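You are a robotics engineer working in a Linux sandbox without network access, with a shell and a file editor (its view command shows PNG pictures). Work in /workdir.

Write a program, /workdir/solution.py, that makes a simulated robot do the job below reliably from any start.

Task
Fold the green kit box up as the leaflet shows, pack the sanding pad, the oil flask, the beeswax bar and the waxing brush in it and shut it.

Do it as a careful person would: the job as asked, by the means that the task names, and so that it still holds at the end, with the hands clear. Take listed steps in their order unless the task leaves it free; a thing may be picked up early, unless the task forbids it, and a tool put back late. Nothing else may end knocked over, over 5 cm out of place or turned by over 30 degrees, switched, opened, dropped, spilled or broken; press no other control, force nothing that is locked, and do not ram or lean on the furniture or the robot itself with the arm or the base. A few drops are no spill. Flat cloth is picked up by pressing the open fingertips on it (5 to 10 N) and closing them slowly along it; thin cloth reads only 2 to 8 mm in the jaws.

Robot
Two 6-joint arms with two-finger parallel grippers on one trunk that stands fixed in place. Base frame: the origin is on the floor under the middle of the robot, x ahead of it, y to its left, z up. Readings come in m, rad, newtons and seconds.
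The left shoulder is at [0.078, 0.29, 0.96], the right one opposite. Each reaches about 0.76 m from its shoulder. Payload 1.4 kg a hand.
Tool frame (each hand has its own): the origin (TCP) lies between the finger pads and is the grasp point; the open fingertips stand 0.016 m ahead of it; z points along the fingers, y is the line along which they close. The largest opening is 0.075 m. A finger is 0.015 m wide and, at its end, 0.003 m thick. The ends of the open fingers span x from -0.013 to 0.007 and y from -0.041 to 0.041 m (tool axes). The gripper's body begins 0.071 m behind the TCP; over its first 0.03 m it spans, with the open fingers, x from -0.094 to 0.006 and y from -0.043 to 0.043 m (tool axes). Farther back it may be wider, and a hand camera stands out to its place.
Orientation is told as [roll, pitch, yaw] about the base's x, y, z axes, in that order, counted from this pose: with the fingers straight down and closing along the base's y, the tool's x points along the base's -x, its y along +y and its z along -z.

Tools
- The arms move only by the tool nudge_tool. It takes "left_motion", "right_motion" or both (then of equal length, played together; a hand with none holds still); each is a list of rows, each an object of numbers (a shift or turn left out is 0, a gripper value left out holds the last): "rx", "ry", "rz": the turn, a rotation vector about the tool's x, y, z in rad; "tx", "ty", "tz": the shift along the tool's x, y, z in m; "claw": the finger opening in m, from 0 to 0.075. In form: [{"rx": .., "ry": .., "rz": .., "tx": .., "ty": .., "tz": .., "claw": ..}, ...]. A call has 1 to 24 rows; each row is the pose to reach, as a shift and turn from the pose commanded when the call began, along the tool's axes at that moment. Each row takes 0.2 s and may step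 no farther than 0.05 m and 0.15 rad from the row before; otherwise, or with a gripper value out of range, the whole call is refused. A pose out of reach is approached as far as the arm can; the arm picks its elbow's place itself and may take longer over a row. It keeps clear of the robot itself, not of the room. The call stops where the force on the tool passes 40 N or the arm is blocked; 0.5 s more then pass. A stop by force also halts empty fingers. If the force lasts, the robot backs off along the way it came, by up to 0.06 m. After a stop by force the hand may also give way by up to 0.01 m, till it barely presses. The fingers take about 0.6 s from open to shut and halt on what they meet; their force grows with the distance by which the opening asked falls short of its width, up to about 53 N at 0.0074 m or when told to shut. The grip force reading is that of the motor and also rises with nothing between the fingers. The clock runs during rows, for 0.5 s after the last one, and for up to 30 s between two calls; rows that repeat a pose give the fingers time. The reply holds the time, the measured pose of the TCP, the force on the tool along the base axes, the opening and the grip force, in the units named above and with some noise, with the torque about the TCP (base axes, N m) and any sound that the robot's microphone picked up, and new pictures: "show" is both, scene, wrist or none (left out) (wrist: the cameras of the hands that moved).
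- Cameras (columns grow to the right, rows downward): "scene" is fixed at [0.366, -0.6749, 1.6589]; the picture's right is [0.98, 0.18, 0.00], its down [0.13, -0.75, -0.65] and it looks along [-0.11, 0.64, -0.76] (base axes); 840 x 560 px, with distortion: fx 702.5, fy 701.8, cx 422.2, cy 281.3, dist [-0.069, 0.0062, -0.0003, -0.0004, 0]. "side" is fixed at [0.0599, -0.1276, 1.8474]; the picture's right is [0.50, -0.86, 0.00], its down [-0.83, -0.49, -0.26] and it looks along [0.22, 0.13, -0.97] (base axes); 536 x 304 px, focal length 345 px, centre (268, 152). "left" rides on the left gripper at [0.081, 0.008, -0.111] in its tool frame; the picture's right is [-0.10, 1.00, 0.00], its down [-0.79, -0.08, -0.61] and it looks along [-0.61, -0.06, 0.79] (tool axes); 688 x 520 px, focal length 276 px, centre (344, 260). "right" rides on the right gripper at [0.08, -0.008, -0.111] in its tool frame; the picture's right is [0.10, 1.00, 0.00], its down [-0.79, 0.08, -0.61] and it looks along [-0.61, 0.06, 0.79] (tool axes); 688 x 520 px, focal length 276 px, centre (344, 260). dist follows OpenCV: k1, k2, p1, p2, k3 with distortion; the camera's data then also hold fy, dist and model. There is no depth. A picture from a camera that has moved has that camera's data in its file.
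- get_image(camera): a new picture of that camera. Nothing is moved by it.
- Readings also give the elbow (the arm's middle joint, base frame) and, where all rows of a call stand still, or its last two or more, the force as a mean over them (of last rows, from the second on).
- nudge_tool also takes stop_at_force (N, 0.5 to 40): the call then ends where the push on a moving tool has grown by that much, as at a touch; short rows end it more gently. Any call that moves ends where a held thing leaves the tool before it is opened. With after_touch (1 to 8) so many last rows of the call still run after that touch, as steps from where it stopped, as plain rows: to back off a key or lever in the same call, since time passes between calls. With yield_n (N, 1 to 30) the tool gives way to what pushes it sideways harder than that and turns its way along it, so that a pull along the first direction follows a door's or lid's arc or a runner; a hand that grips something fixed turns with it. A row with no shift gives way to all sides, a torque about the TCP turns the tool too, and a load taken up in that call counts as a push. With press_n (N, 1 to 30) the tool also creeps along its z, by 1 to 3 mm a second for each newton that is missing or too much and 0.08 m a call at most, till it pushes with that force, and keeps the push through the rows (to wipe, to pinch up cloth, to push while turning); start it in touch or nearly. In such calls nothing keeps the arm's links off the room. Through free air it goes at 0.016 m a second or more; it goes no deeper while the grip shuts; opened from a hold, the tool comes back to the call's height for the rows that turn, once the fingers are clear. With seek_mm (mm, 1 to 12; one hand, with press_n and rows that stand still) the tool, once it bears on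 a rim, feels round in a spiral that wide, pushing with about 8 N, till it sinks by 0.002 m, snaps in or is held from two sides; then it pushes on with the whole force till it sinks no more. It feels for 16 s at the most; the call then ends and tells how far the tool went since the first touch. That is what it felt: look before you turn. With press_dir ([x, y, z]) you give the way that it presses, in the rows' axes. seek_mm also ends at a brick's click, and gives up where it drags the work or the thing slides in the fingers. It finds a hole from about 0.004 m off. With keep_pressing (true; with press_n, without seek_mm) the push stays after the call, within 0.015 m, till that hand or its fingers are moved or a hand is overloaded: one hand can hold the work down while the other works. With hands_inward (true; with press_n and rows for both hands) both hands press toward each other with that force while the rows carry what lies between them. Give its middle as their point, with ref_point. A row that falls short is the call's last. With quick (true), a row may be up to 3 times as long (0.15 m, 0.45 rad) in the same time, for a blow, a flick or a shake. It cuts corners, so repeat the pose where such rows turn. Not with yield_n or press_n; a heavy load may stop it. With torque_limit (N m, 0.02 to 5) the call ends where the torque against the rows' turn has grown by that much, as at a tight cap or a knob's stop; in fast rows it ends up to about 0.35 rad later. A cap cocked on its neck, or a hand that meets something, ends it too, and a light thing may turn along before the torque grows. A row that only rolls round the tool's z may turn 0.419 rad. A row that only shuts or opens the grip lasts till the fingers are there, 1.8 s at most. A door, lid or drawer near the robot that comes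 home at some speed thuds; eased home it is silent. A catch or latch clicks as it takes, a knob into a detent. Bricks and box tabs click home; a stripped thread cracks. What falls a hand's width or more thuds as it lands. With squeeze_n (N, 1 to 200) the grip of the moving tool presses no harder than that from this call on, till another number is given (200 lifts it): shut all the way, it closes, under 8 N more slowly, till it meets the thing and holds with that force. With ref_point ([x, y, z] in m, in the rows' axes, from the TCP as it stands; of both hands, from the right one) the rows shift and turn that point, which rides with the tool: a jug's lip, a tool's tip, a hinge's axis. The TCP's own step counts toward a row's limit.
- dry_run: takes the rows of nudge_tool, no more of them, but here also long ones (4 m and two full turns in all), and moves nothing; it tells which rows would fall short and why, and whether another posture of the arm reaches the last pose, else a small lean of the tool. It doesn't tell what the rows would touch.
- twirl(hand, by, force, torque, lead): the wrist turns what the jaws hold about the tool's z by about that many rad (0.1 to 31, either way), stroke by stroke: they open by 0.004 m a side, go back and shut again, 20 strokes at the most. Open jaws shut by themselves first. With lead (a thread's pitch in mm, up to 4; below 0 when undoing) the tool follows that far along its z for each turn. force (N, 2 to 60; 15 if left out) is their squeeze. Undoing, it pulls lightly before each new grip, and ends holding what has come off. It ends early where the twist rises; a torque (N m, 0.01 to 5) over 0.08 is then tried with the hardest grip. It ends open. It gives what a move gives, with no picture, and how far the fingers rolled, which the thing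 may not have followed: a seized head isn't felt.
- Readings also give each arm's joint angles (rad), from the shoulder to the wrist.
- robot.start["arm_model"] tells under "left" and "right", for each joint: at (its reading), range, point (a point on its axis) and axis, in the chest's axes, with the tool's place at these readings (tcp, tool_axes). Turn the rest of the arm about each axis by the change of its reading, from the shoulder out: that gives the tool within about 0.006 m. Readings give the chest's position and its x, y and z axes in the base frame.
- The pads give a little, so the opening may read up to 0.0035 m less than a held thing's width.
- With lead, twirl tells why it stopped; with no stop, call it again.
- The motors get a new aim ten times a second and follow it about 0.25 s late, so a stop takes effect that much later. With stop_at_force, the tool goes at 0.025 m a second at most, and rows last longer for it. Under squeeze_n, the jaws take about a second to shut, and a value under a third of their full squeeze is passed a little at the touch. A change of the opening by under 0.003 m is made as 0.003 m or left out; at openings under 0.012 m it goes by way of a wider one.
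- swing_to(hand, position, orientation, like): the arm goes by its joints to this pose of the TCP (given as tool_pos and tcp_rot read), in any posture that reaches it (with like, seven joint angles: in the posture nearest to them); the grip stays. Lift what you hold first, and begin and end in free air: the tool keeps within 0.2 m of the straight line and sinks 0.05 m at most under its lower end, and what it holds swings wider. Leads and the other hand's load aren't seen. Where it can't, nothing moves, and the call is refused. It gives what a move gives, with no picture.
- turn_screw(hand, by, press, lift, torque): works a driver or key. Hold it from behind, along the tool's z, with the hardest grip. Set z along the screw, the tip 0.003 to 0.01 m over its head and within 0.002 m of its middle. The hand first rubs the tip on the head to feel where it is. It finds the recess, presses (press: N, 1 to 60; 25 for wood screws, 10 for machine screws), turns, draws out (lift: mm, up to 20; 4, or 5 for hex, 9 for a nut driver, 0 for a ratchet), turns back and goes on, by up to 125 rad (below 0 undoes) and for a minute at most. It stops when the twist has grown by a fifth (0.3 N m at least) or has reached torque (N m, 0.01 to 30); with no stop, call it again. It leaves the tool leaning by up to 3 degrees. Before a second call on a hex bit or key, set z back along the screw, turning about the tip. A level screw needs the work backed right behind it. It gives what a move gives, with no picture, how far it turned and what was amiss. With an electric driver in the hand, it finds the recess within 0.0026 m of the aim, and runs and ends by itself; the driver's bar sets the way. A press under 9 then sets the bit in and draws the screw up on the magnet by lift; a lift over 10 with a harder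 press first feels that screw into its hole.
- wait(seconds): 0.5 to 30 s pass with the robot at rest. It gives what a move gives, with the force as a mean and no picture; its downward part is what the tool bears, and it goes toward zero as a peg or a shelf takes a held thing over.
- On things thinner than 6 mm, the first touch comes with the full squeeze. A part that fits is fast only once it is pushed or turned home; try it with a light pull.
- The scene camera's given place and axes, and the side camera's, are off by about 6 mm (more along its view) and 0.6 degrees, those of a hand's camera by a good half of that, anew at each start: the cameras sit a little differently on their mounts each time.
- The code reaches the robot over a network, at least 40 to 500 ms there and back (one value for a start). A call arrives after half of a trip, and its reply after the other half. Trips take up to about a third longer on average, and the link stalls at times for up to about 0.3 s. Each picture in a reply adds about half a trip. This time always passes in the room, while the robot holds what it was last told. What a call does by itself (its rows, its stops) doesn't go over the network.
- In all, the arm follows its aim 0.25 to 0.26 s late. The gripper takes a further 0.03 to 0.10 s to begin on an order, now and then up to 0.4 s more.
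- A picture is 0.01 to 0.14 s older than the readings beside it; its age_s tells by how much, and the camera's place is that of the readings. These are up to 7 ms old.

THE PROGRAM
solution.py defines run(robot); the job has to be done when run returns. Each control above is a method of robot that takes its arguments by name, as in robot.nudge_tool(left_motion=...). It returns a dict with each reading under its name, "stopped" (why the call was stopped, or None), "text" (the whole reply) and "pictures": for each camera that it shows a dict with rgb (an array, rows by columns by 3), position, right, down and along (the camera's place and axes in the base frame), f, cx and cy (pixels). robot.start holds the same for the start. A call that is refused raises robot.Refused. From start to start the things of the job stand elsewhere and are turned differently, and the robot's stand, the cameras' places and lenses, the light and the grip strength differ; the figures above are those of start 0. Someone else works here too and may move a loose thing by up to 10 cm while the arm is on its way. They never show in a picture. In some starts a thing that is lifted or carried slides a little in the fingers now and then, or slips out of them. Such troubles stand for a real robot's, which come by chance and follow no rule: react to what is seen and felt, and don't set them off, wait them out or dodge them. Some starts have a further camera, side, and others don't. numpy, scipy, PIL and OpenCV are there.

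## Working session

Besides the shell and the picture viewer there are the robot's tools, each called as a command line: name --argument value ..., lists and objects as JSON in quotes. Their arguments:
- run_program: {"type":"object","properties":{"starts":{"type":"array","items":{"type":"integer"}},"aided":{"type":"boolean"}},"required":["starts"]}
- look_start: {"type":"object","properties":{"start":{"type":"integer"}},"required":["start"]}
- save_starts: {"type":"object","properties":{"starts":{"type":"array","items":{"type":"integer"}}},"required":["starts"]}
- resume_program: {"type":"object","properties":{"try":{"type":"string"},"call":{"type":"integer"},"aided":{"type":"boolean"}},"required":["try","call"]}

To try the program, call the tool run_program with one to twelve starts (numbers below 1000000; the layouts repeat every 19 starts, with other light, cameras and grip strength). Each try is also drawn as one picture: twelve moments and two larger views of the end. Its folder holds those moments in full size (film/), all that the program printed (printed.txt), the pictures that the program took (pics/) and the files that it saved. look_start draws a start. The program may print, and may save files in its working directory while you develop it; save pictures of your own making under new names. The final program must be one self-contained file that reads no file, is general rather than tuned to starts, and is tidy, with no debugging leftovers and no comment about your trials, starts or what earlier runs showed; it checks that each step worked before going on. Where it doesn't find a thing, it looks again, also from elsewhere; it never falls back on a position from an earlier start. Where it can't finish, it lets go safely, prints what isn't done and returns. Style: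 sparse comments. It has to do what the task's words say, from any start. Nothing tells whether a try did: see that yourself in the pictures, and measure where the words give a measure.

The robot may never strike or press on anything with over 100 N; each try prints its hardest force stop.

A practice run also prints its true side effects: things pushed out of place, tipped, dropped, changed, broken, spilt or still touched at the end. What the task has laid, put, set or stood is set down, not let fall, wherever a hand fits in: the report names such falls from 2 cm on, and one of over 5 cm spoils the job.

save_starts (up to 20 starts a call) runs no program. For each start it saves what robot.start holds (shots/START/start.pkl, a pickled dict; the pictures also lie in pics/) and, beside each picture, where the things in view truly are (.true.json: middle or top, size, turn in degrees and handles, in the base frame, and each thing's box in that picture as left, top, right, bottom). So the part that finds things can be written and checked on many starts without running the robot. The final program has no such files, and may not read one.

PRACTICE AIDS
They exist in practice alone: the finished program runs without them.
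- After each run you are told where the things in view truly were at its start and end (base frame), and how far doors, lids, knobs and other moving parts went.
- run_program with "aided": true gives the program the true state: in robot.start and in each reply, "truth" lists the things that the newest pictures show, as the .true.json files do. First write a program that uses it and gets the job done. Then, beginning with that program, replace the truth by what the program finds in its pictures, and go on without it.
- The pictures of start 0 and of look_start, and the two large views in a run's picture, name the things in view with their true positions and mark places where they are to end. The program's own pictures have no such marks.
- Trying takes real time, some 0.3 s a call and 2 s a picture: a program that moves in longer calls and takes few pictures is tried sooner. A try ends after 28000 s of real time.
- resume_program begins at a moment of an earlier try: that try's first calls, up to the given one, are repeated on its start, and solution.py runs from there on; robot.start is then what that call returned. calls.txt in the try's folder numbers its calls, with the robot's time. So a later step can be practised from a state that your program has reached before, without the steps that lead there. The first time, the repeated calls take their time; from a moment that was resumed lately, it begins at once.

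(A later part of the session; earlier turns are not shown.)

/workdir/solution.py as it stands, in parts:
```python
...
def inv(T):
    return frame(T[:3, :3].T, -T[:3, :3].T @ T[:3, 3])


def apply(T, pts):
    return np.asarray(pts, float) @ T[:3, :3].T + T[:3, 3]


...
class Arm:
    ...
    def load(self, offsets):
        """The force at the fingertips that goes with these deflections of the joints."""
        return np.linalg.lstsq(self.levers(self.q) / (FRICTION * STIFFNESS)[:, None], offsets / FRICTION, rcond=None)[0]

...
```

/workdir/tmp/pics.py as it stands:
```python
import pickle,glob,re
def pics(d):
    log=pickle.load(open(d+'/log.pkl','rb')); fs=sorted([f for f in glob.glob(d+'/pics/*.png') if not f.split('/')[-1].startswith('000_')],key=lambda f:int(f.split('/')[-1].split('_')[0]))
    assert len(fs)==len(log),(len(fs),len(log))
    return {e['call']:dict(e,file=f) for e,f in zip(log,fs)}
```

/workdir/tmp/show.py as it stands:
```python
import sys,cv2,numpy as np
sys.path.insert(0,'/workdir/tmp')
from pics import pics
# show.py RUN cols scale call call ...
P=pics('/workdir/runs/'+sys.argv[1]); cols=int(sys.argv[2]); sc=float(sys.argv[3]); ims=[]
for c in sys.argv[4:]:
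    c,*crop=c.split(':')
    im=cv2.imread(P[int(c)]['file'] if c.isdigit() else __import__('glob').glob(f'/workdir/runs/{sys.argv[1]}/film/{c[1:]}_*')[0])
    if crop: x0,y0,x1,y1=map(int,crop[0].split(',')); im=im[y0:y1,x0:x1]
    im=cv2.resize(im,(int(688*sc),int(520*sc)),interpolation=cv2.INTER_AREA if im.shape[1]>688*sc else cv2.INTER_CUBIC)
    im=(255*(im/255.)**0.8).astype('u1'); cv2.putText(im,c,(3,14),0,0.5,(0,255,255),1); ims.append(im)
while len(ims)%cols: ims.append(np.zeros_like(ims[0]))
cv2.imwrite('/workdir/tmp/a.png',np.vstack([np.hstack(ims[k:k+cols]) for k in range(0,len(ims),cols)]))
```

View /workdir/tmp/a.png

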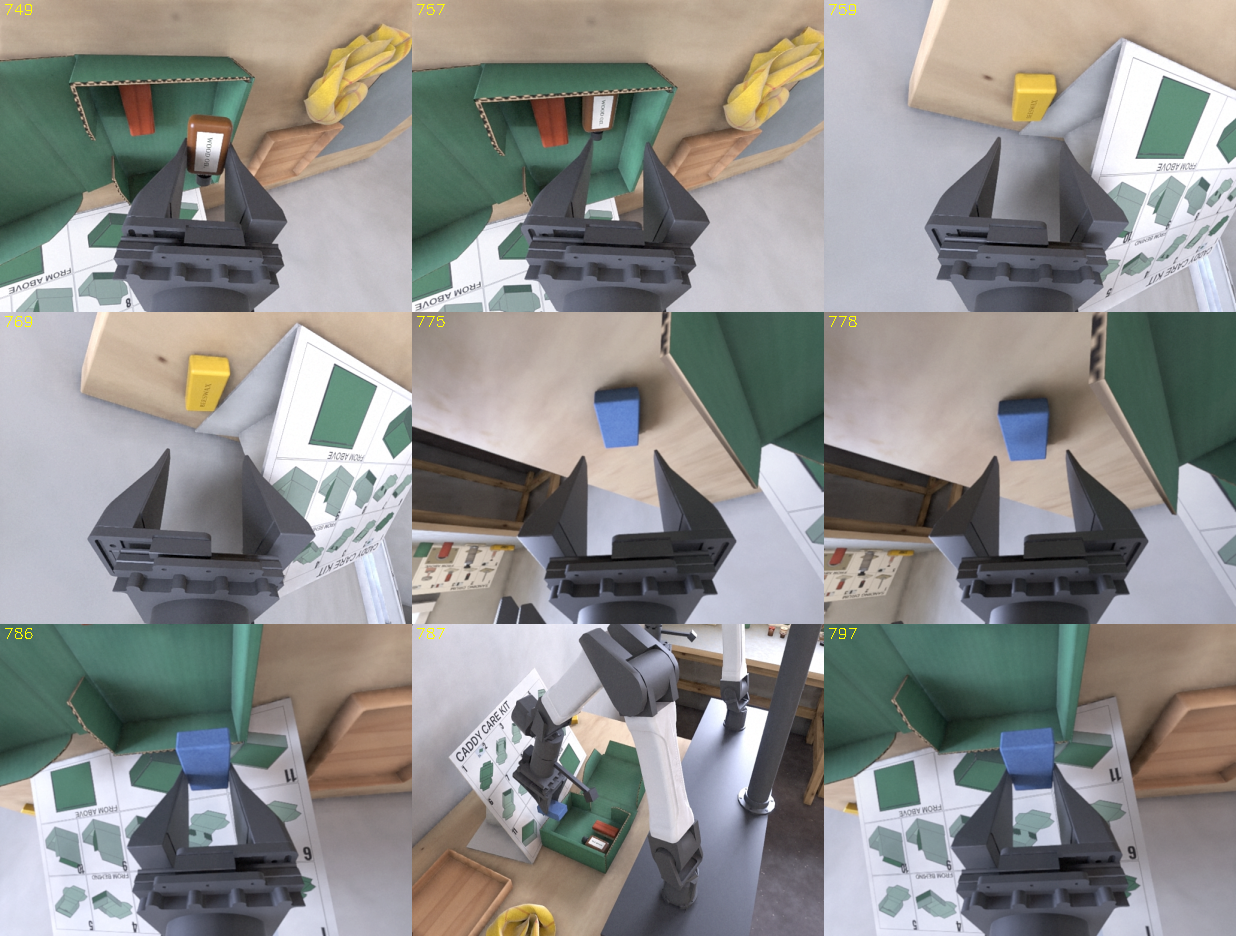

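```bash
cd /workdir && cat src/rig.py
```

```text
# ---------------------------------------------------------------- moving
HOPELESS = 60


class Trouble(Exception):
    pass


class Setback(Trouble):
    pass


class Step:
    """A pose of the hand, with its opening, the force that it pushes with, and the box as it then stands.

    Where the work can give way in one direction only, that is its normal, and load is the force expected along it.
    The fingers may touch the work for the exempt length from their tips; the rest should keep some more room if spare is given.
    """

    def __init__(self, T, claw=None, push=np.zeros(3), point=(0, 0, TIP_Z), box=None, normal=None, load=0.0, exempt=0.05, spare=0.0):
        self.T, self.claw, self.push, self.point, self.box = T, claw, push, point, box
        self.normal, self.load, self.exempt, self.spare = normal, load, exempt, spare


def tip_of(T):
    return apply(T, (0, 0, TIP_Z))


def stand_gap(spheres):
    return gaps_to_block(spheres[:-5], np.eye(4), (-0.3, -0.5, 0), (0.15, 0.5, 0.89)).min() - 0.026


def pierces(box, poses, width):
    """Whether a finger goes through the card on its way along the poses."""
    tips = np.array([apply(T, [(0.002, side * width / 2, z) for side in (1, -1) for z in (TIP_Z, -0.01, -0.04)]) for T in poses])
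    return first_hit(box, tips[:-1].reshape(-1, 3), tips[1:].reshape(-1, 3), -1).min() < 1


def other(hand):
    return HANDS[hand == 'left']


class Rig:
    def __init__(self, robot):
        self.robot, self.reply = robot, robot.start
        self.arms = {hand: Arm(hand, robot.start) for hand in HANDS}
        self.sight = Sight(self.arms, robot.start['pictures'])
        self.leaflet = frame(p=(2, 0, 0))
        self.span = self.carrying = self.wanted = None
        self.items = {}
        self.clicks = 0
        self.holder = self.holding = self.held = None
        self.worker, self.tries = 'right', 0
        self.dice = np.random.default_rng(0)

    def note(self, reply):
        self.reply = reply
        for arm in self.arms.values():
            arm.read(reply)
        self.clicks += reply['text'].count('click')

    @property
    def box(self):
        return self.sight.box

    def pictures(self, *cameras):
        out = []
        for name in cameras:
            if name in HANDS or name in self.sight.mounts:
                data = self.robot.get_image(camera=name)['pictures'][name]
                if name in HANDS:
                    self.arms[name].q = ik(name, cam_pose(data) @ inv(self.arms[name].mount))[0]
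                out.append(self.sight.prepare(name, data))
                if name in HANDS and name != self.holder:
                    self.sight.drift(name)
                    self.sight.see_fingers(out[-1])
        return out

    def look(self, *cameras):
        """Brings the estimate up to date; False if the box isn't seen where it should be."""
        return max(self.sight.fit(picture) for picture in self.pictures(*cameras)) > 0.6

    def send(self, paths, rest=0, again=3, may_stop=False, **options):
        """Plays the steps of one or both hands; after a harmless stop it takes them up again. False if it may stop, and did."""
        if not all(self.arms[hand].reaches(step.T) for hand, path in paths.items() for step in path):
            raise Setback('a pose is out of reach')
        rows, origins, first = [], [], {hand: self.arms[hand].cmd for hand in paths}
        last = first
        for i in range(max(map(len, paths.values())) + rest):
            steps = {hand: path[min(i, len(path) - 1)] for hand, path in paths.items()}
            goal = {hand: self.arms[hand].command(step) for hand, step in steps.items()}
            parts = max(len(line(last[hand], goal[hand], 0.048, 0.145)) for hand in paths)
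            rows += [{hand: (between(last[hand], goal[hand], (j + 1) / parts), steps[hand].claw) for hand in paths} for j in range(parts)]
            last, origins = goal, origins + [i] * parts
        for k in range(0, len(rows), 24):
            motions = {hand + '_motion': self.arms[hand].rows([row[hand] for row in rows[k:k + 24]]) for hand in paths}
            try:
                reply = self.robot.nudge_tool(**motions, **options)
            except self.robot.Refused as why:
                for arm in self.arms.values():
                    arm.resync(self.reply)
                raise Setback(why)
            self.note(reply)
            if reply['stopped']:
                for arm in self.arms.values():
                    arm.resync(reply)
                stop = re.search(r'row (\d+) \((\w+) hand\): (the held thing left)?', reply['stopped'])
                harmless = again and stop and (stop[3] and not self.carrying or stop[2] == self.holder and again > 2)
                if not (harmless or may_stop):
                    self.holder = None
                    raise Setback(reply['stopped'])
                if self.holder and self.holder not in paths:
                    self.hold_again()
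                if not harmless:
                    return False
                done = origins[min(k + int(stop[1]), len(rows)) - 1]
                return self.send({hand: path[done:] or path[-1:] for hand, path in paths.items()}, max(rest, 1), again - 1, may_stop, **options)
            short = re.search(r'(\w+) hand out of reach.*?row (\d+).*?short by ([\d.]+) m and ([\d.]+) rad', reply['text'])
            if short:
                end, by = k + int(short[2]) - 1, float(short[3]) + 0.2 * float(short[4])
                for hand in paths:
                    A, B = rows[end - 1][hand][0] if end else first[hand], rows[end][hand][0]
                    whole = np.linalg.norm(B[:3, 3] - A[:3, 3]) + 0.2 * np.linalg.norm(logm(A[:3, :3].T @ B[:3, :3]))
                    self.arms[hand].cmd = between(B, A, min(1.0, by / (whole + 1e-9)) * (hand == short[1]))
                if by > 0.03 or not again or short[1] == self.holder:
                    raise Setback(f'the {short[1]} hand fell short of a pose')
                self.reset(short[1])
                left = {hand: path[origins[end] + 1:] for hand, path in paths.items() if path[origins[end] + 1:]}
                return not left or self.send(left, rest, again - 1, may_stop, **options)
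        for hand in paths:
            if np.linalg.norm(tip_of(self.arms[hand].pose) - tip_of(self.arms[hand].goal)) > 0.04:
                raise Setback(f'the {hand} hand did not go where it was told')
        return True

    def hold_again(self):
        """A stop takes the push off both hands. Where the holder is stopped in pressing again, it presses less."""
        step = self.holding
        for share in (1, 0.9, 0.75, 0.6):
            if self.send({self.holder: [Step(step.T, 0.0, step.push * share * part, step.point) for part in (0.4, 0.75, 1)]}, again=0, may_stop=True):
                return

    def reset(self, hand):
        """Gives the arm's aim anew, as a pose in the room."""
        position, turned = self.reply[hand + '_tool_pos'], self.reply[hand + '_tcp_rot']
        try:
            reply = self.robot.swing_to(hand=hand, position=list(position), orientation=list(turned), like=list(self.reply[hand + '_joint angles']))
        except self.robot.Refused:
            return
        for name in HANDS if reply['stopped'] else [hand]:
            self.arms[name].resync(reply if reply['stopped'] else self.reply)
        self.note(reply)

    def withdraw(self, hand, by=0.04, claw=None, rise=1):
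        """Draws the hand up and back."""
        T = self.arms[hand].goal
        way = unit(rise * EZ - T[:3, 2])
        self.send({hand: [Step(self.raised(hand, shifted(T, d * way), 0), claw) for d in np.arange(1, 4) * by / 3]})

    def rise(self, hand):
        """Lets go and lifts the hand straight up."""
        arm, self.carrying = self.arms[hand], None
        with suppress(Setback):
            self.send({hand: [Step(arm.goal, max(0.03, arm.width + 0.012))]}, rest=2, squeeze_n=200)
            self.ease(hand, [Step(self.raised(hand, arm.goal, height)) for height in (0.02, 0.04, 0.06, 0.08)], rows=2)
        self.reset(hand)

    def clear(self):
        """Takes both hands away from the work, whatever they were at."""
        order = sorted(HANDS, key=lambda hand: hand == self.holder)
        self.holder, self.carrying, self.wanted, self.sight.tipped = None, None, None, False
        for hand in order:
            arm = self.arms[hand]
            arm.bias, arm.fade, arm.aim = np.zeros(6), np.zeros(6), arm.q
            with suppress(Setback):
                self.send({hand: [Step(arm.goal, arm.width + 0.012 if arm.width > 0.0008 else None)]}, rest=2, squeeze_n=200)
                self.withdraw(hand, 0.06)
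        for hand in order:
            for _ in range(3):
                with suppress(Setback):
                    self.reset(hand)
                    self.travel(hand, home_pose(hand))
                    break

    def move(self, hand, T, claw=None, step=0.03, **options):
        self.send({hand: [Step(P, claw) for P in line(self.arms[hand].goal, T, step)]}, **options)

    def follow(self, hand, steps, limit=14.0, gain=0.7, patience=0, along=()):
        """Goes step by step against a load, making up for what the soft joints fall short. With patience, a step that lags is repeated harder.

        The other hand's steps may go along.
        """
        arm = self.arms[hand]
        free, extra = arm.bias, 0.0
        for i, step in enumerate(steps):
            aim = apply(step.T, step.point)
            way = unit(aim - apply(arm.goal, step.point) + 1e-9) if step.normal is None else step.normal
            for left in range(patience, -1, -1):
                if step.normal is not None:
                    force = np.clip(0.7 * step.load + extra, 0, limit)
                    arm.bias = free + arm.yielding(arm.q, force * way, step.point)
                self.send({hand: [step], **({other(hand): [along[i]]} if along else {})})
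                self.trace(hand, step)
                along and self.trace(other(hand), along[i])
                behind, give = (aim - apply(arm.pose, step.point)) @ way, arm.yielding(arm.q, way, step.point)
                more = gain * behind / (give ** 2 @ STIFFNESS)
                again = left and behind > 0.004
                boost = max(0.0, 0.8 - more) if again else 0.0
                if step.normal is None:
                    arm.bias = arm.bias + boost * give
                    again = arm.make_up(gain, limit) and again
                else:
                    extra, again = force - 0.7 * step.load + more + boost, again and force < limit
                if not again:
                    break

    def trace(self, hand, step):
        pass

    def ease(self, hand, steps, rows=5, along=(), **options):
        """Goes through the steps while giving up what follow has made up. The other hand's steps may go along."""
        arm = self.arms[hand]
        arm.fade = arm.bias / rows
        self.send({hand: steps, **dict(along)}, max(0, rows - len(steps)), **options)
        arm.bias, arm.fade = np.zeros(6), np.zeros(6)

    # ------------------------------------------------------------ choosing how to hold the hand
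    def spheres(self, hand):
        """Where the arm is, and where it is told to be."""
        arm = self.arms[hand]
        return arm_spheres(hand, arm.pose, arm.width, arm.q), arm_spheres(hand, arm.cmd, arm.width, ik(hand, arm.cmd)[0])

    def step_spheres(self, hand, step, q):
        arm = self.arms[hand]
        width = arm.width if step.claw is None else step.claw
        real, force = arm_spheres(hand, step.T, width, q), step.push + (0 if step.normal is None else step.load * step.normal)
        if not force.any():
            return real, real, 0.0
        offsets = arm.yielding(q, force, step.point)
        overload = arm.overload(q, offsets)
        aim = q + offsets / max(1.0, overload)
        beyond = np.maximum(np.maximum(Q_LOW - aim, aim - Q_HIGH), 0).max()
        return real, arm_spheres(hand, fk(hand, aim), width, aim), (max(0, overload - 0.8) / 0.25) ** 2 + (beyond / 0.05) ** 2

    def swept(self, hand, steps):
        real, told, _ = zip(*(self.step_spheres(hand, step, self.arms[hand].joints_for(step.T)[0]) for step in steps))
        return np.vstack(real), np.vstack(told)

    def reach_cost(self, hand, T):
        q, short = self.arms[hand].joints_for(T)
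        over = np.maximum(np.maximum(Q_LOW - q, q - Q_HIGH) + rad(12), 0) / rad(6)
        return (over ** 4).sum() + (max(0, short + 0.04) / 0.018) ** 4, q

    def room_cost(self, hand, step, q, rival, free=False):
        """How near the arm comes to the furniture, the work, the other arm and its own strength; free: the fingertips count too."""
        S, told, strain = self.step_spheres(hand, step, q)
        box = step.box or self.box
        want = np.clip(0.2 * SETBACK - 0.006, 0.015 if free else -1, 0.025)
        near = (SETBACK > step.exempt) | free
        gaps = {'table': (S[:, 2] - S[:, 3] - TABLE - want)[near],
                'leaflet': gaps_to_block(S, self.leaflet, (0, -0.2, 0), (0.05, 0.23, 0.31)) - np.maximum(want, 0.004),
                'stand': 2 * min(stand_gap(S), stand_gap(told) - 0.004),
                'box': (box.gaps(S) - want * 0.7 - step.spare)[near],
                'items': self.item_gaps(S) - np.maximum(want * 0.7, 0.002) - step.spare / 2}
        if rival:
            gaps['arm'] = min(gaps_between(S, rival[0]).min() - 0.016, gaps_between(told, rival[1]).min() - 0.026)
        if free and self.carrying and self.carrying[0] == hand:
            load = np.c_[apply(step.T, self.carrying[1]), np.full(len(self.carrying[1]), 0.015)]
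            gaps['load'] = np.minimum(box.gaps(load), self.item_gaps(load)) - step.spare
        self.tight = {name: np.min(gap) for name, gap in gaps.items()}
        return strain + sum((max(0, -gap) / 0.006) ** 3 for gap in self.tight.values())

    def item_gaps(self, spheres):
        return np.min([np.ones(len(spheres))] + [gaps_to_block(spheres, F, ITEMS[name].low, ITEMS[name].high)
                                                 for name, F in self.items.items() if name != self.wanted], 0)

    def cost(self, hand, steps, rival, ceiling=np.inf, free=False):
        reach = [self.reach_cost(hand, step.T) for step in steps]
        worst = max(c for c, _ in reach) + sum(np.abs(a[1] - b[1]).max() > 2.5 for a, b in zip(reach, reach[1:])) * 100
        room = 0.0
        for step, (_, q) in zip(steps, reach):
            if worst + room >= ceiling:
                break
            room = max(room, self.room_cost(hand, step, q, rival, free))
        return worst + room

    def choose(self, hand, options, steps_of, rival=None, ceiling=HOPELESS, free=False):
        """Of (dislike, option) pairs, the option whose steps are best in reach and clear, and its cost."""
        best, pick = ceiling, None
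        for dislike, option in sorted(options, key=lambda pair: pair[0]):
            if dislike >= best:
                break
            cost = dislike + self.cost(hand, steps_of(option), rival, best - dislike, free)
            if cost < best:
                best, pick = cost, option
        return pick, best

    # ------------------------------------------------------------ through free air
    def joint_path(self, hand, poses):
        arm = self.arms[hand]
        qs = [arm.joints_for(T)[0] for T in poses]
        out = []
        for a, b in zip(qs, qs[1:]):
            count = int(np.abs(b - a).max() / 0.055) + 1
            out += [arm.true_pose(a + (b - a) * (i + 1) / count, np.zeros(6)) for i in range(count)]
        return out

    def raised(self, hand, T, height):
        """The pose lifted till the fingertips are that high over the table, drawn in as far as the reach needs."""
        T = shifted(T, EZ * max(0, TABLE + height - apply(T, (0, 0, TIP_Z))[2]))
        inward = unit((BASES[hand] - T[:3, 3]) * [1, 1, 0])
        for _ in range(12):
            q, short = self.arms[hand].joints_for(T)
            if short < -0.01:
                break
            T = shifted(T, 0.01 * inward)
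        return self.arms[hand].true_pose(np.clip(q, Q_LOW + 0.04, Q_HIGH - 0.04), np.zeros(6))

    def route(self, hand, T, claw):
        """The clearest of some ways to the pose: out from where the hand is, over, and in."""
        arm, rival = self.arms[hand], self.spheres(other(hand))
        here, best, opening = arm.goal, (np.inf, None), arm.width if claw is None else claw
        ways = [(height * 8 + 0.7 * by_home + 6 * (out + into), height, by_home, out, into)
                for height, by_home, out, into in product((0.08, 0.11, 0.145, 0.18, 0.23, 0.28), (0, 1, 2), (0, 0.05), (0, 0.05))]
        for dislike, height, by_home, out, into in sorted(ways):
            if dislike >= best[0] or best[0] < 3:
                break
            start, end = here @ frame(p=-out * EZ), T @ frame(p=-into * EZ)
            top, over = self.raised(hand, start, height), self.raised(hand, end, height)
            via = [self.raised(hand, home_pose(hand), height)] * (by_home == 2) + [self.raised(hand, between(top, over, 0.5) @ frame(p=-0.1 * EZ), height)] * (by_home == 1)
            legs = [self.joint_path(hand, poses) for poses in ([here] + line(here, start, 0.015) + line(start, top, 0.015), [top] + via + [over],
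                                                               [over] + line(over, end, 0.015) + line(end, T, 0.015))]
            legs = [[Step(P, claw if i else None) for P in leg] for i, leg in enumerate(legs)]
            path = [here] + [step.T for leg in legs for step in leg]
            dislike += 15 * (pierces(self.box, path[:len(legs[0]) + 1], arm.width) or pierces(self.box, path[len(legs[0]):], opening))
            cost = dislike
            for step in legs[1] + legs[0] + legs[2]:
                away = min(np.linalg.norm(tip_of(step.T) - tip_of(P)) for P in (here, T))
                step.spare = np.interp(away, (0.045, 0.1), (0, 0.016))
                room = self.room_cost(hand, step, arm.joints_for(step.T)[0], rival, away > 0.045) * (1 if away > 0.045 else 0.3)
                cost = max(cost, dislike + room + 1000 * (not arm.reaches(step.T)))
                if cost >= best[0]:
                    break
            else:
                best = cost, legs
        return best

    def park(self, hand):
        if np.linalg.norm(self.arms[hand].goal - home_pose(hand)) > 0.05:
            self.travel(hand, home_pose(hand))

    def travel(self, hand, T, claw=None):
        self.travel_cost, legs = self.route(hand, T, claw)
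        steps = [Step(self.arms[hand].goal)]
        for leg, gap in zip(legs, (0.018, 0.03, 0.015)):
            for step in leg:
                if len(line(steps[-1].T, step.T, gap, 3.3 * gap)) > 1:
                    steps.append(step)
            steps.append(leg[-1])
        self.send({hand: steps[1:] + [Step(T, claw)]})


def home_pose(hand):
    return frame(DOWN, (0.32, 0.41 if hand == 'left' else -0.38, TABLE + 0.19))
```

```bash
cd /workdir && grep -n "def locate" -A32 src/eye.py && grep -n "def match_outline" -A40 src/eye.py && python3 - <<'E'
import pickle,numpy as np,sys,zlib
sys.path.insert(0,'/workdir')
import solution as S
np.set_printoptions(precision=3,suppress=True,linewidth=170)
rec,_=pickle.load(open('/workdir/runs/052_start78/record.pkl','rb'))
import json,glob
for f in glob.glob('/workdir/shots/2/**/*.true.json',recursive=True)[:1]:
    for x in json.load(open(f)):
        if 'leaf' in str(x)[:60]: print(x)
log=pickle.load(open('/workdir/runs/052_start78/log.pkl','rb'))
e=[l for l in log if l['call']==762][0]
d=pickle.loads(zlib.decompress(e['state'])); print(d['leaflet'])
for r in rec:
    if 758<=r['call']<=765: print(r['call'],np.array(r['reply']['right_tool_pos']),np.array(r['reply']['right_tcp_rot']),np.array(r['reply']['right_elbow']),np.array(r['reply']['right_wrist_force']),np.array(r['reply']['right_torque']))
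E
```

```text
344:    def locate(self, pictures):
345-        """Searches the whole table for the box, folded as it is thought to be."""
346-        cell, pad = 0.005, 70
347-        xs, ys = np.arange(-pad, 110 + pad) * cell + 0.15, np.arange(-pad, 170 + pad) * cell - 0.3
348-        box = self.box.moved(np.eye(4))
349-        pts = np.vstack([apply(box.frames[name], [(x, y, 0) for x in np.arange(p.low[0] + 0.004, p.high[0], 0.02) for y in np.arange(p.low[1] + 0.004, p.high[1], 0.02)
350-                                                 if within(p.outline, (x, y))]) for name, p in PANELS.items()])
351-        level = np.round(pts[:, 2] / 0.015).astype(int)
352-        layers = {}
353-        for k in set(level):
354-            grid = np.stack(np.meshgrid(xs, ys, [TABLE + CARD + 0.015 * k], indexing='ij'), -1).reshape(-1, 3)
355-            votes = [sample(np.clip(picture.green / GREEN - 1, -1, 0.5) * picture.clear, picture.project(C, grid)) * (0.4 if picture.camera in HANDS else 1)
356-                     for picture, C in pictures]
357-            layers[k] = sum(votes).reshape(len(xs), len(ys))
358-        best = (-np.inf,)
359-        for yaw in rad(np.arange(0, 360, 3)):
360-            cells = np.round(pts @ expm(EZ * yaw).T / cell).astype(int) + pad
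361-            score = sum(layers[k][i:i + 110, j:j + 170] for k, (i, j, _) in zip(level, cells))
362-            i, j = np.unravel_index(score.argmax(), score.shape)
363-            best = max(best, (score[i, j], xs[pad + i], ys[pad + j], yaw))
364-        self.x[self.BOX:self.BOX + 3] = best[1:]
365-        self.loosen(0.012)
366-
367-
368-APEX, APEX_Y = np.array([0.004, 0, TIP_Z]), 0.0024
320:    def match_outline(self, pictures, guesses):
321-        """Takes up the guess at some folds, and the pose near by, with which the box covers the green in the pictures best."""
322-        angles, start = self.box.angles, self.x[self.BOX:self.BOX + 3].copy()
323-
324-        def score(pose, guess):
325-            box = Box(frame(expm(EZ * pose[2]), (*pose[:2], TABLE)), {**angles, **guess})
326-            return sum(coverage(picture, box) for picture in pictures) - 0.2 * np.linalg.norm((pose - start)[:2]) ** 2
327-
328-        def settled(guess, pose, scales):
329-            best = score(pose, guess)
330-            for scale in scales:
331-                for step in np.vstack([np.eye(3), -np.eye(3)]) * [0.001, 0.001, 0.007] * scale:
332-                    while (trial := score(pose + step, guess)) > best:
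333-                        best, pose = trial, pose + step
334-            return best, guess, pose
335-
336-        ranked = sorted(guesses, key=lambda guess: -score(start, guess))
337-        _, guess, pose = max((settled(guess, start, (20, 8)) for guess in ranked[:4] + guesses[::-5]), key=lambda trial: trial[0])
338-        ranked = sorted(guesses, key=lambda guess: -score(pose, guess))
339-        _, guess, pose = max((settled(guess, pose, (4, 4, 1.5)) for guess in ranked[:4]), key=lambda trial: trial[0])
340-        self.x[self.BOX:self.BOX + 3] = pose
341-        self.expect(guess, 4)
342-        self.loosen(0.004)
343-
344-    def locate(self, pictures):
345-        """Searches the whole table for the box, folded as it is thought to be."""
346-        cell, pad = 0.005, 70
347-        xs, ys = np.arange(-pad, 110 + pad) * cell + 0.15, np.arange(-pad, 170 + pad) * cell - 0.3
348-        box = self.box.moved(np.eye(4))
349-        pts = np.vstack([apply(box.frames[name], [(x, y, 0) for x in np.arange(p.low[0] + 0.004, p.high[0], 0.02) for y in np.arange(p.low[1] + 0.004, p.high[1], 0.02)
350-                                                 if within(p.outline, (x, y))]) for name, p in PANELS.items()])
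351-        level = np.round(pts[:, 2] / 0.015).astype(int)
352-        layers = {}
353-        for k in set(level):
354-            grid = np.stack(np.meshgrid(xs, ys, [TABLE + CARD + 0.015 * k], indexing='ij'), -1).reshape(-1, 3)
355-            votes = [sample(np.clip(picture.green / GREEN - 1, -1, 0.5) * picture.clear, picture.project(C, grid)) * (0.4 if picture.camera in HANDS else 1)
356-                     for picture, C in pictures]
357-            layers[k] = sum(votes).reshape(len(xs), len(ys))
358-        best = (-np.inf,)
359-        for yaw in rad(np.arange(0, 360, 3)):
360-            cells = np.round(pts @ expm(EZ * yaw).T / cell).astype(int) + pad
[[ 0.838  0.035  0.544  0.55 ]
 [-0.029  0.999 -0.019  0.027]
 [-0.545  0.     0.839  0.74 ]
 [ 0.     0.     0.     1.   ]]
758 [ 0.647 -0.27   0.804] [ 0.188 -0.691  0.55 ] [ 0.321 -0.316  1.067] [-0.9 -1.7  1.6] [0.15 0.08 0.04]
760 [ 0.655 -0.268  0.802] [ 0.18  -0.722  0.576] [ 0.323 -0.316  1.061] [-17.2  -0.5   6.6] [ 0.42 -0.29  0.13]
761 [ 0.655 -0.267  0.802] [ 0.182 -0.719  0.583] [ 0.325 -0.316  1.057] [-17.3  -3.1   7.2] [ 0.64 -0.48  0.23]
763 [ 0.653 -0.266  0.798] [ 0.206 -0.736  0.579] [ 0.325 -0.318  1.058] [-3.2 -4.6 10.6] [ 0.71 -0.38  0.23]
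764 [ 0.658 -0.267  0.795] [ 0.201 -0.768  0.588] [ 0.325 -0.319  1.058] [ 1.8 -4.7  9.1] [ 0.73 -0.6   0.28]
765 [ 0.659 -0.266  0.795] [ 0.2   -0.771  0.588] [ 0.325 -0.319  1.057] [-12.3  -3.8   9.2] [ 0.78 -0.6   0.33]
```

```bash
cd /workdir && cat > tmp/lf.py <<'E'
import pickle,numpy as np,sys,zlib,glob
sys.path.insert(0,'/workdir')
import solution as S
np.set_printoptions(precision=3,suppress=True,linewidth=170)
for d in sorted(glob.glob('/workdir/runs/05[12]_*')):
    try:
        rec,_=pickle.load(open(d+'/record.pkl','rb')); log=pickle.load(open(d+'/log.pkl','rb'))
    except Exception: continue
    if len(log)<60: continue
    t=[x for r in rec for x in r['reply'].get('truth') or [] if x['name']=='leaflet']
    L=pickle.loads(zlib.decompress(log[50]['state']))['leaflet']
    if t:
        c=S.apply(S.inv(L),t[0]['centre']); print(d[-11:],int(d.split('start')[1])%19,t[0]['centre'],t[0].get('size'),round(t[0]['yaw']+90),round(np.degrees(np.arctan2(L[1,1],L[0,1]))-90),c, np.round(np.array(t[-1]['centre'])-t[0]['centre'],3))
E
python3 tmp/lf.py; sed -n 1,134p src/arm.py | grep -n "SPHERES\|SETBACK\|def arm_spheres" ; grep -n "def arm_spheres" -B22 -A14 src/*.py | cut -d: -f2- | cut -c1-200
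```

```text
051_start57 0 [0.637, 0.117, 0.873] [0.42, 0.193, 0.265] 0 0 [0.008 0.004 0.164] [0.007 0.006 0.   ]
051_start58 1 [0.692, 0.02, 0.873] [0.42, 0.193, 0.265] 0 0 [0.005 0.002 0.162] [0. 0. 0.]
051_start59 2 [0.644, 0.024, 0.873] [0.42, 0.193, 0.265] -3 -3 [0.011 0.005 0.166] [ 0.006 -0.003  0.   ]
051_start62 5 [0.688, 0.134, 0.873] [0.42, 0.193, 0.265] -2 -2 [ 0.015 -0.002  0.168] [0. 0. 0.]
051_start63 6 [0.745, 0.062, 0.873] [0.42, 0.193, 0.265] 0 0 [ 0.011 -0.005  0.166] [0. 0. 0.]
051_start64 7 [0.691, 0.068, 0.873] [0.42, 0.193, 0.265] 0 0 [0.01  0.007 0.165] [0. 0. 0.]
051_start66 9 [0.645, -0.031, 0.873] [0.42, 0.193, 0.265] 0 -1 [ 0.01  -0.01   0.165] [0. 0. 0.]
051_start67 10 [0.738, -0.017, 0.873] [0.42, 0.193, 0.265] 1 1 [0.006 0.005 0.163] [ 0.004 -0.012  0.   ]
051_start71 14 [0.695, 0.04, 0.873] [0.42, 0.193, 0.265] 1 1 [ 0.02  -0.015  0.171] [0. 0. 0.]
051_start73 16 [0.692, 0.02, 0.873] [0.42, 0.193, 0.265] 0 -1 [0.01  0.009 0.165] [0. 0. 0.]
051_start74 17 [0.784, 0.032, 0.873] [0.42, 0.193, 0.265] 4 3 [0.011 0.009 0.166] [0. 0. 0.]
051_start75 18 [0.643, 0.02, 0.873] [0.42, 0.193, 0.265] 0 0 [0.008 0.007 0.163] [ 0.004 -0.006  0.   ]
052_start76 0 [0.637, 0.117, 0.873] [0.42, 0.193, 0.265] 0 -1 [ 0.014 -0.005  0.167] [0.007 0.004 0.   ]
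052_start77 1 [0.692, 0.02, 0.873] [0.42, 0.193, 0.265] 0 0 [ 0.009 -0.     0.164] [0. 0. 0.]
052_start78 2 [0.642, 0.025, 0.873] [0.42, 0.193, 0.265] -2 -2 [0.005 0.001 0.162] [-0.03   0.024  0.   ]
052_start79 3 [0.789, 0.018, 0.873] [0.42, 0.193, 0.265] 0 0 [0.011 0.008 0.166] [0. 0. 0.]
052_start81 5 [0.688, 0.134, 0.873] [0.42, 0.193, 0.265] -2 -2 [0.011 0.005 0.166] [0. 0. 0.]
052_start83 7 [0.691, 0.068, 0.873] [0.42, 0.193, 0.265] 0 0 [0.007 0.008 0.163] [0. 0. 0.]
052_start86 10 [0.738, -0.017, 0.873] [0.42, 0.193, 0.265] 1 1 [0.003 0.001 0.16 ] [-0.055 -0.04   0.   ]
052_start88 12 [0.688, 0.058, 0.873] [0.42, 0.193, 0.265] -2 -2 [0.009 0.01  0.164] [0. 0. 0.]
052_start90 14 [0.695, 0.04, 0.873] [0.42, 0.193, 0.265] 1 2 [0.012 0.001 0.166] [0. 0. 0.]
052_start92 16 [0.692, 0.02, 0.873] [0.42, 0.193, 0.265] 0 0 [0.01  0.005 0.165] [0. 0. 0.]
052_start94 18 [0.643, 0.02, 0.873] [0.42, 0.193, 0.265] 0 -1 [0.005 0.007 0.162] [0.006 0.036 0.   ]
src/geo.py-14-    out = []

src/geo.py-16-        back, thick = finger_at(z)
src/geo.py-17-        out += [(x, thick / 2, z, thick / 2) for x in np.linspace(back + thick / 4, 7 - thick / 2, int((7 - back) / max(thick, 9)) + 2)]
src/geo.py-18-    return np.array(out) / 1000
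src/geo.py-19-
src/geo.py-20-

src/geo.py-22-    out = []

src/geo.py-24-        back, thick = finger_at(z)
src/geo.py-25-        out += [(x, y, z) for x in (7, back) for y in (0, thick)]
src/geo.py-26-    return np.array(out) / 1000
src/geo.py-27-
src/geo.py-28-
src/geo.py-29-FINGER, EDGES = finger_spheres(), finger_edges()
src/geo.py-30-BODY = np.array([(x, y, -86, 19) for x in (-80, -56, -32, -8) for y in (-29, 0, 29)] + [(-44, 0, z, 32) for z in (-115, -140, -165, -190)]
src/geo.py-31-                + [(x, 0, -123, 9) for x in (0, 15, 30, 45, 60)] + [(86, 0, -120, 24)]) / 1000
src/geo.py-32-# how far each sphere of an arm lies behind the fingertips
, 2], 2), TIP_Z - BODY[:, 2], np.full(14, 0.3)]
src/geo.py-34-
src/geo.py-35-
36:def arm_spheres(hand, T, width, q):
src/geo.py-37-    own = np.vstack([(FINGER + [0, width / 2, 0, 0]) * [1, s, 1, 1] for s in (1, -1)] + [BODY])
src/geo.py-38-    _, pts, axes = chain(hand, q)
src/geo.py-39-    links = [np.r_[pts[4] + 0.06 * s * axes[4], 0.04] for s in (1, -1)] + [np.r_[pts[3], 0.05]]
src/geo.py-40-    links += [np.r_[a + (b - a) * t, 0.045] for a, b, n in ((pts[3], pts[2], 6), (pts[2], pts[1], 5)) for t in np.arange(1, n + 1) / n]
, :3]), own[:, 3]], links])
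src/geo.py-42-
src/geo.py-43-

, :3], B[:, :3]) - B[:, 3]).min(1) - A[:, 3]
src/geo.py-46-
src/geo.py-47-

, :3] - F[:3, 3]) @ F[:3, :3]
src/geo.py-50-    beyond = np.maximum(low - p, p - high)
```

```bash
cd /workdir && cat > tmp/lf2.py <<'E'
import pickle,numpy as np,sys
np.set_printoptions(precision=3,suppress=True,linewidth=170)
for d in sys.argv[1:]:
    rec,_=pickle.load(open('/workdir/runs/'+d+'/record.pkl','rb')); last=None; lc=0
    for r in rec:
        for x in r['reply'].get('truth') or []:
            if x['name']=='leaflet':
                c=np.r_[x['centre'][:2],x['yaw']]
                if last is not None and np.abs((c-last)*[1,1,.003]).max()>0.003: print(d,lc,'->',r['call'],last,c)
                last=c; lc=r['call']
E
python3 tmp/lf2.py 052_start78 052_start86 052_start94 052_start76 051_start67; ls runs/052_start78/film | head -20; python3 tmp/show.py 052_start78 2 1.0 759 787:0,0,500,400
```

```text
052_start78 116 -> 117 [  0.644   0.024 -93.   ] [  0.647   0.025 -92.   ]
052_start78 691 -> 758 [  0.647   0.025 -92.   ] [  0.594  -0.027 -72.   ]
052_start78 765 -> 766 [  0.595  -0.026 -72.   ] [  0.594  -0.02  -72.   ]
052_start78 767 -> 770 [  0.594  -0.02  -72.   ] [  0.554   0.111 -80.   ]
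052_start78 800 -> 801 [  0.554   0.111 -80.   ] [  0.56   0.11 -81.  ]
052_start78 801 -> 802 [  0.56   0.11 -81.  ] [  0.578   0.107 -84.   ]
052_start78 871 -> 880 [  0.578   0.107 -84.   ] [  0.58   0.11 -84.  ]
052_start78 884 -> 887 [  0.58   0.11 -84.  ] [  0.601   0.082 -87.   ]
052_start78 891 -> 901 [  0.601   0.082 -87.   ] [  0.612   0.049 -90.   ]
052_start86 646 -> 660 [  0.738  -0.017 -89.   ] [  0.686  -0.07  -70.   ]
052_start86 665 -> 666 [  0.686  -0.065 -70.   ] [  0.683  -0.057 -71.   ]
052_start94 640 -> 874 [  0.644   0.02  -90.   ] [  0.649   0.056 -90.   ]
052_start76 675 -> 677 [  0.638   0.118 -90.   ] [  0.642   0.12  -89.   ]
051_start67 607 -> 674 [  0.738  -0.017 -89.   ] [  0.742  -0.029 -87.   ]
00_0s.png
01_104s.png
02_236s.png
03_484s.png
04_666s.png
05_874s.png
06_1098s.png
07_1198s.png
08_1282s.png
09_1424s.png
10_1468s.png
11_1589s.png
```

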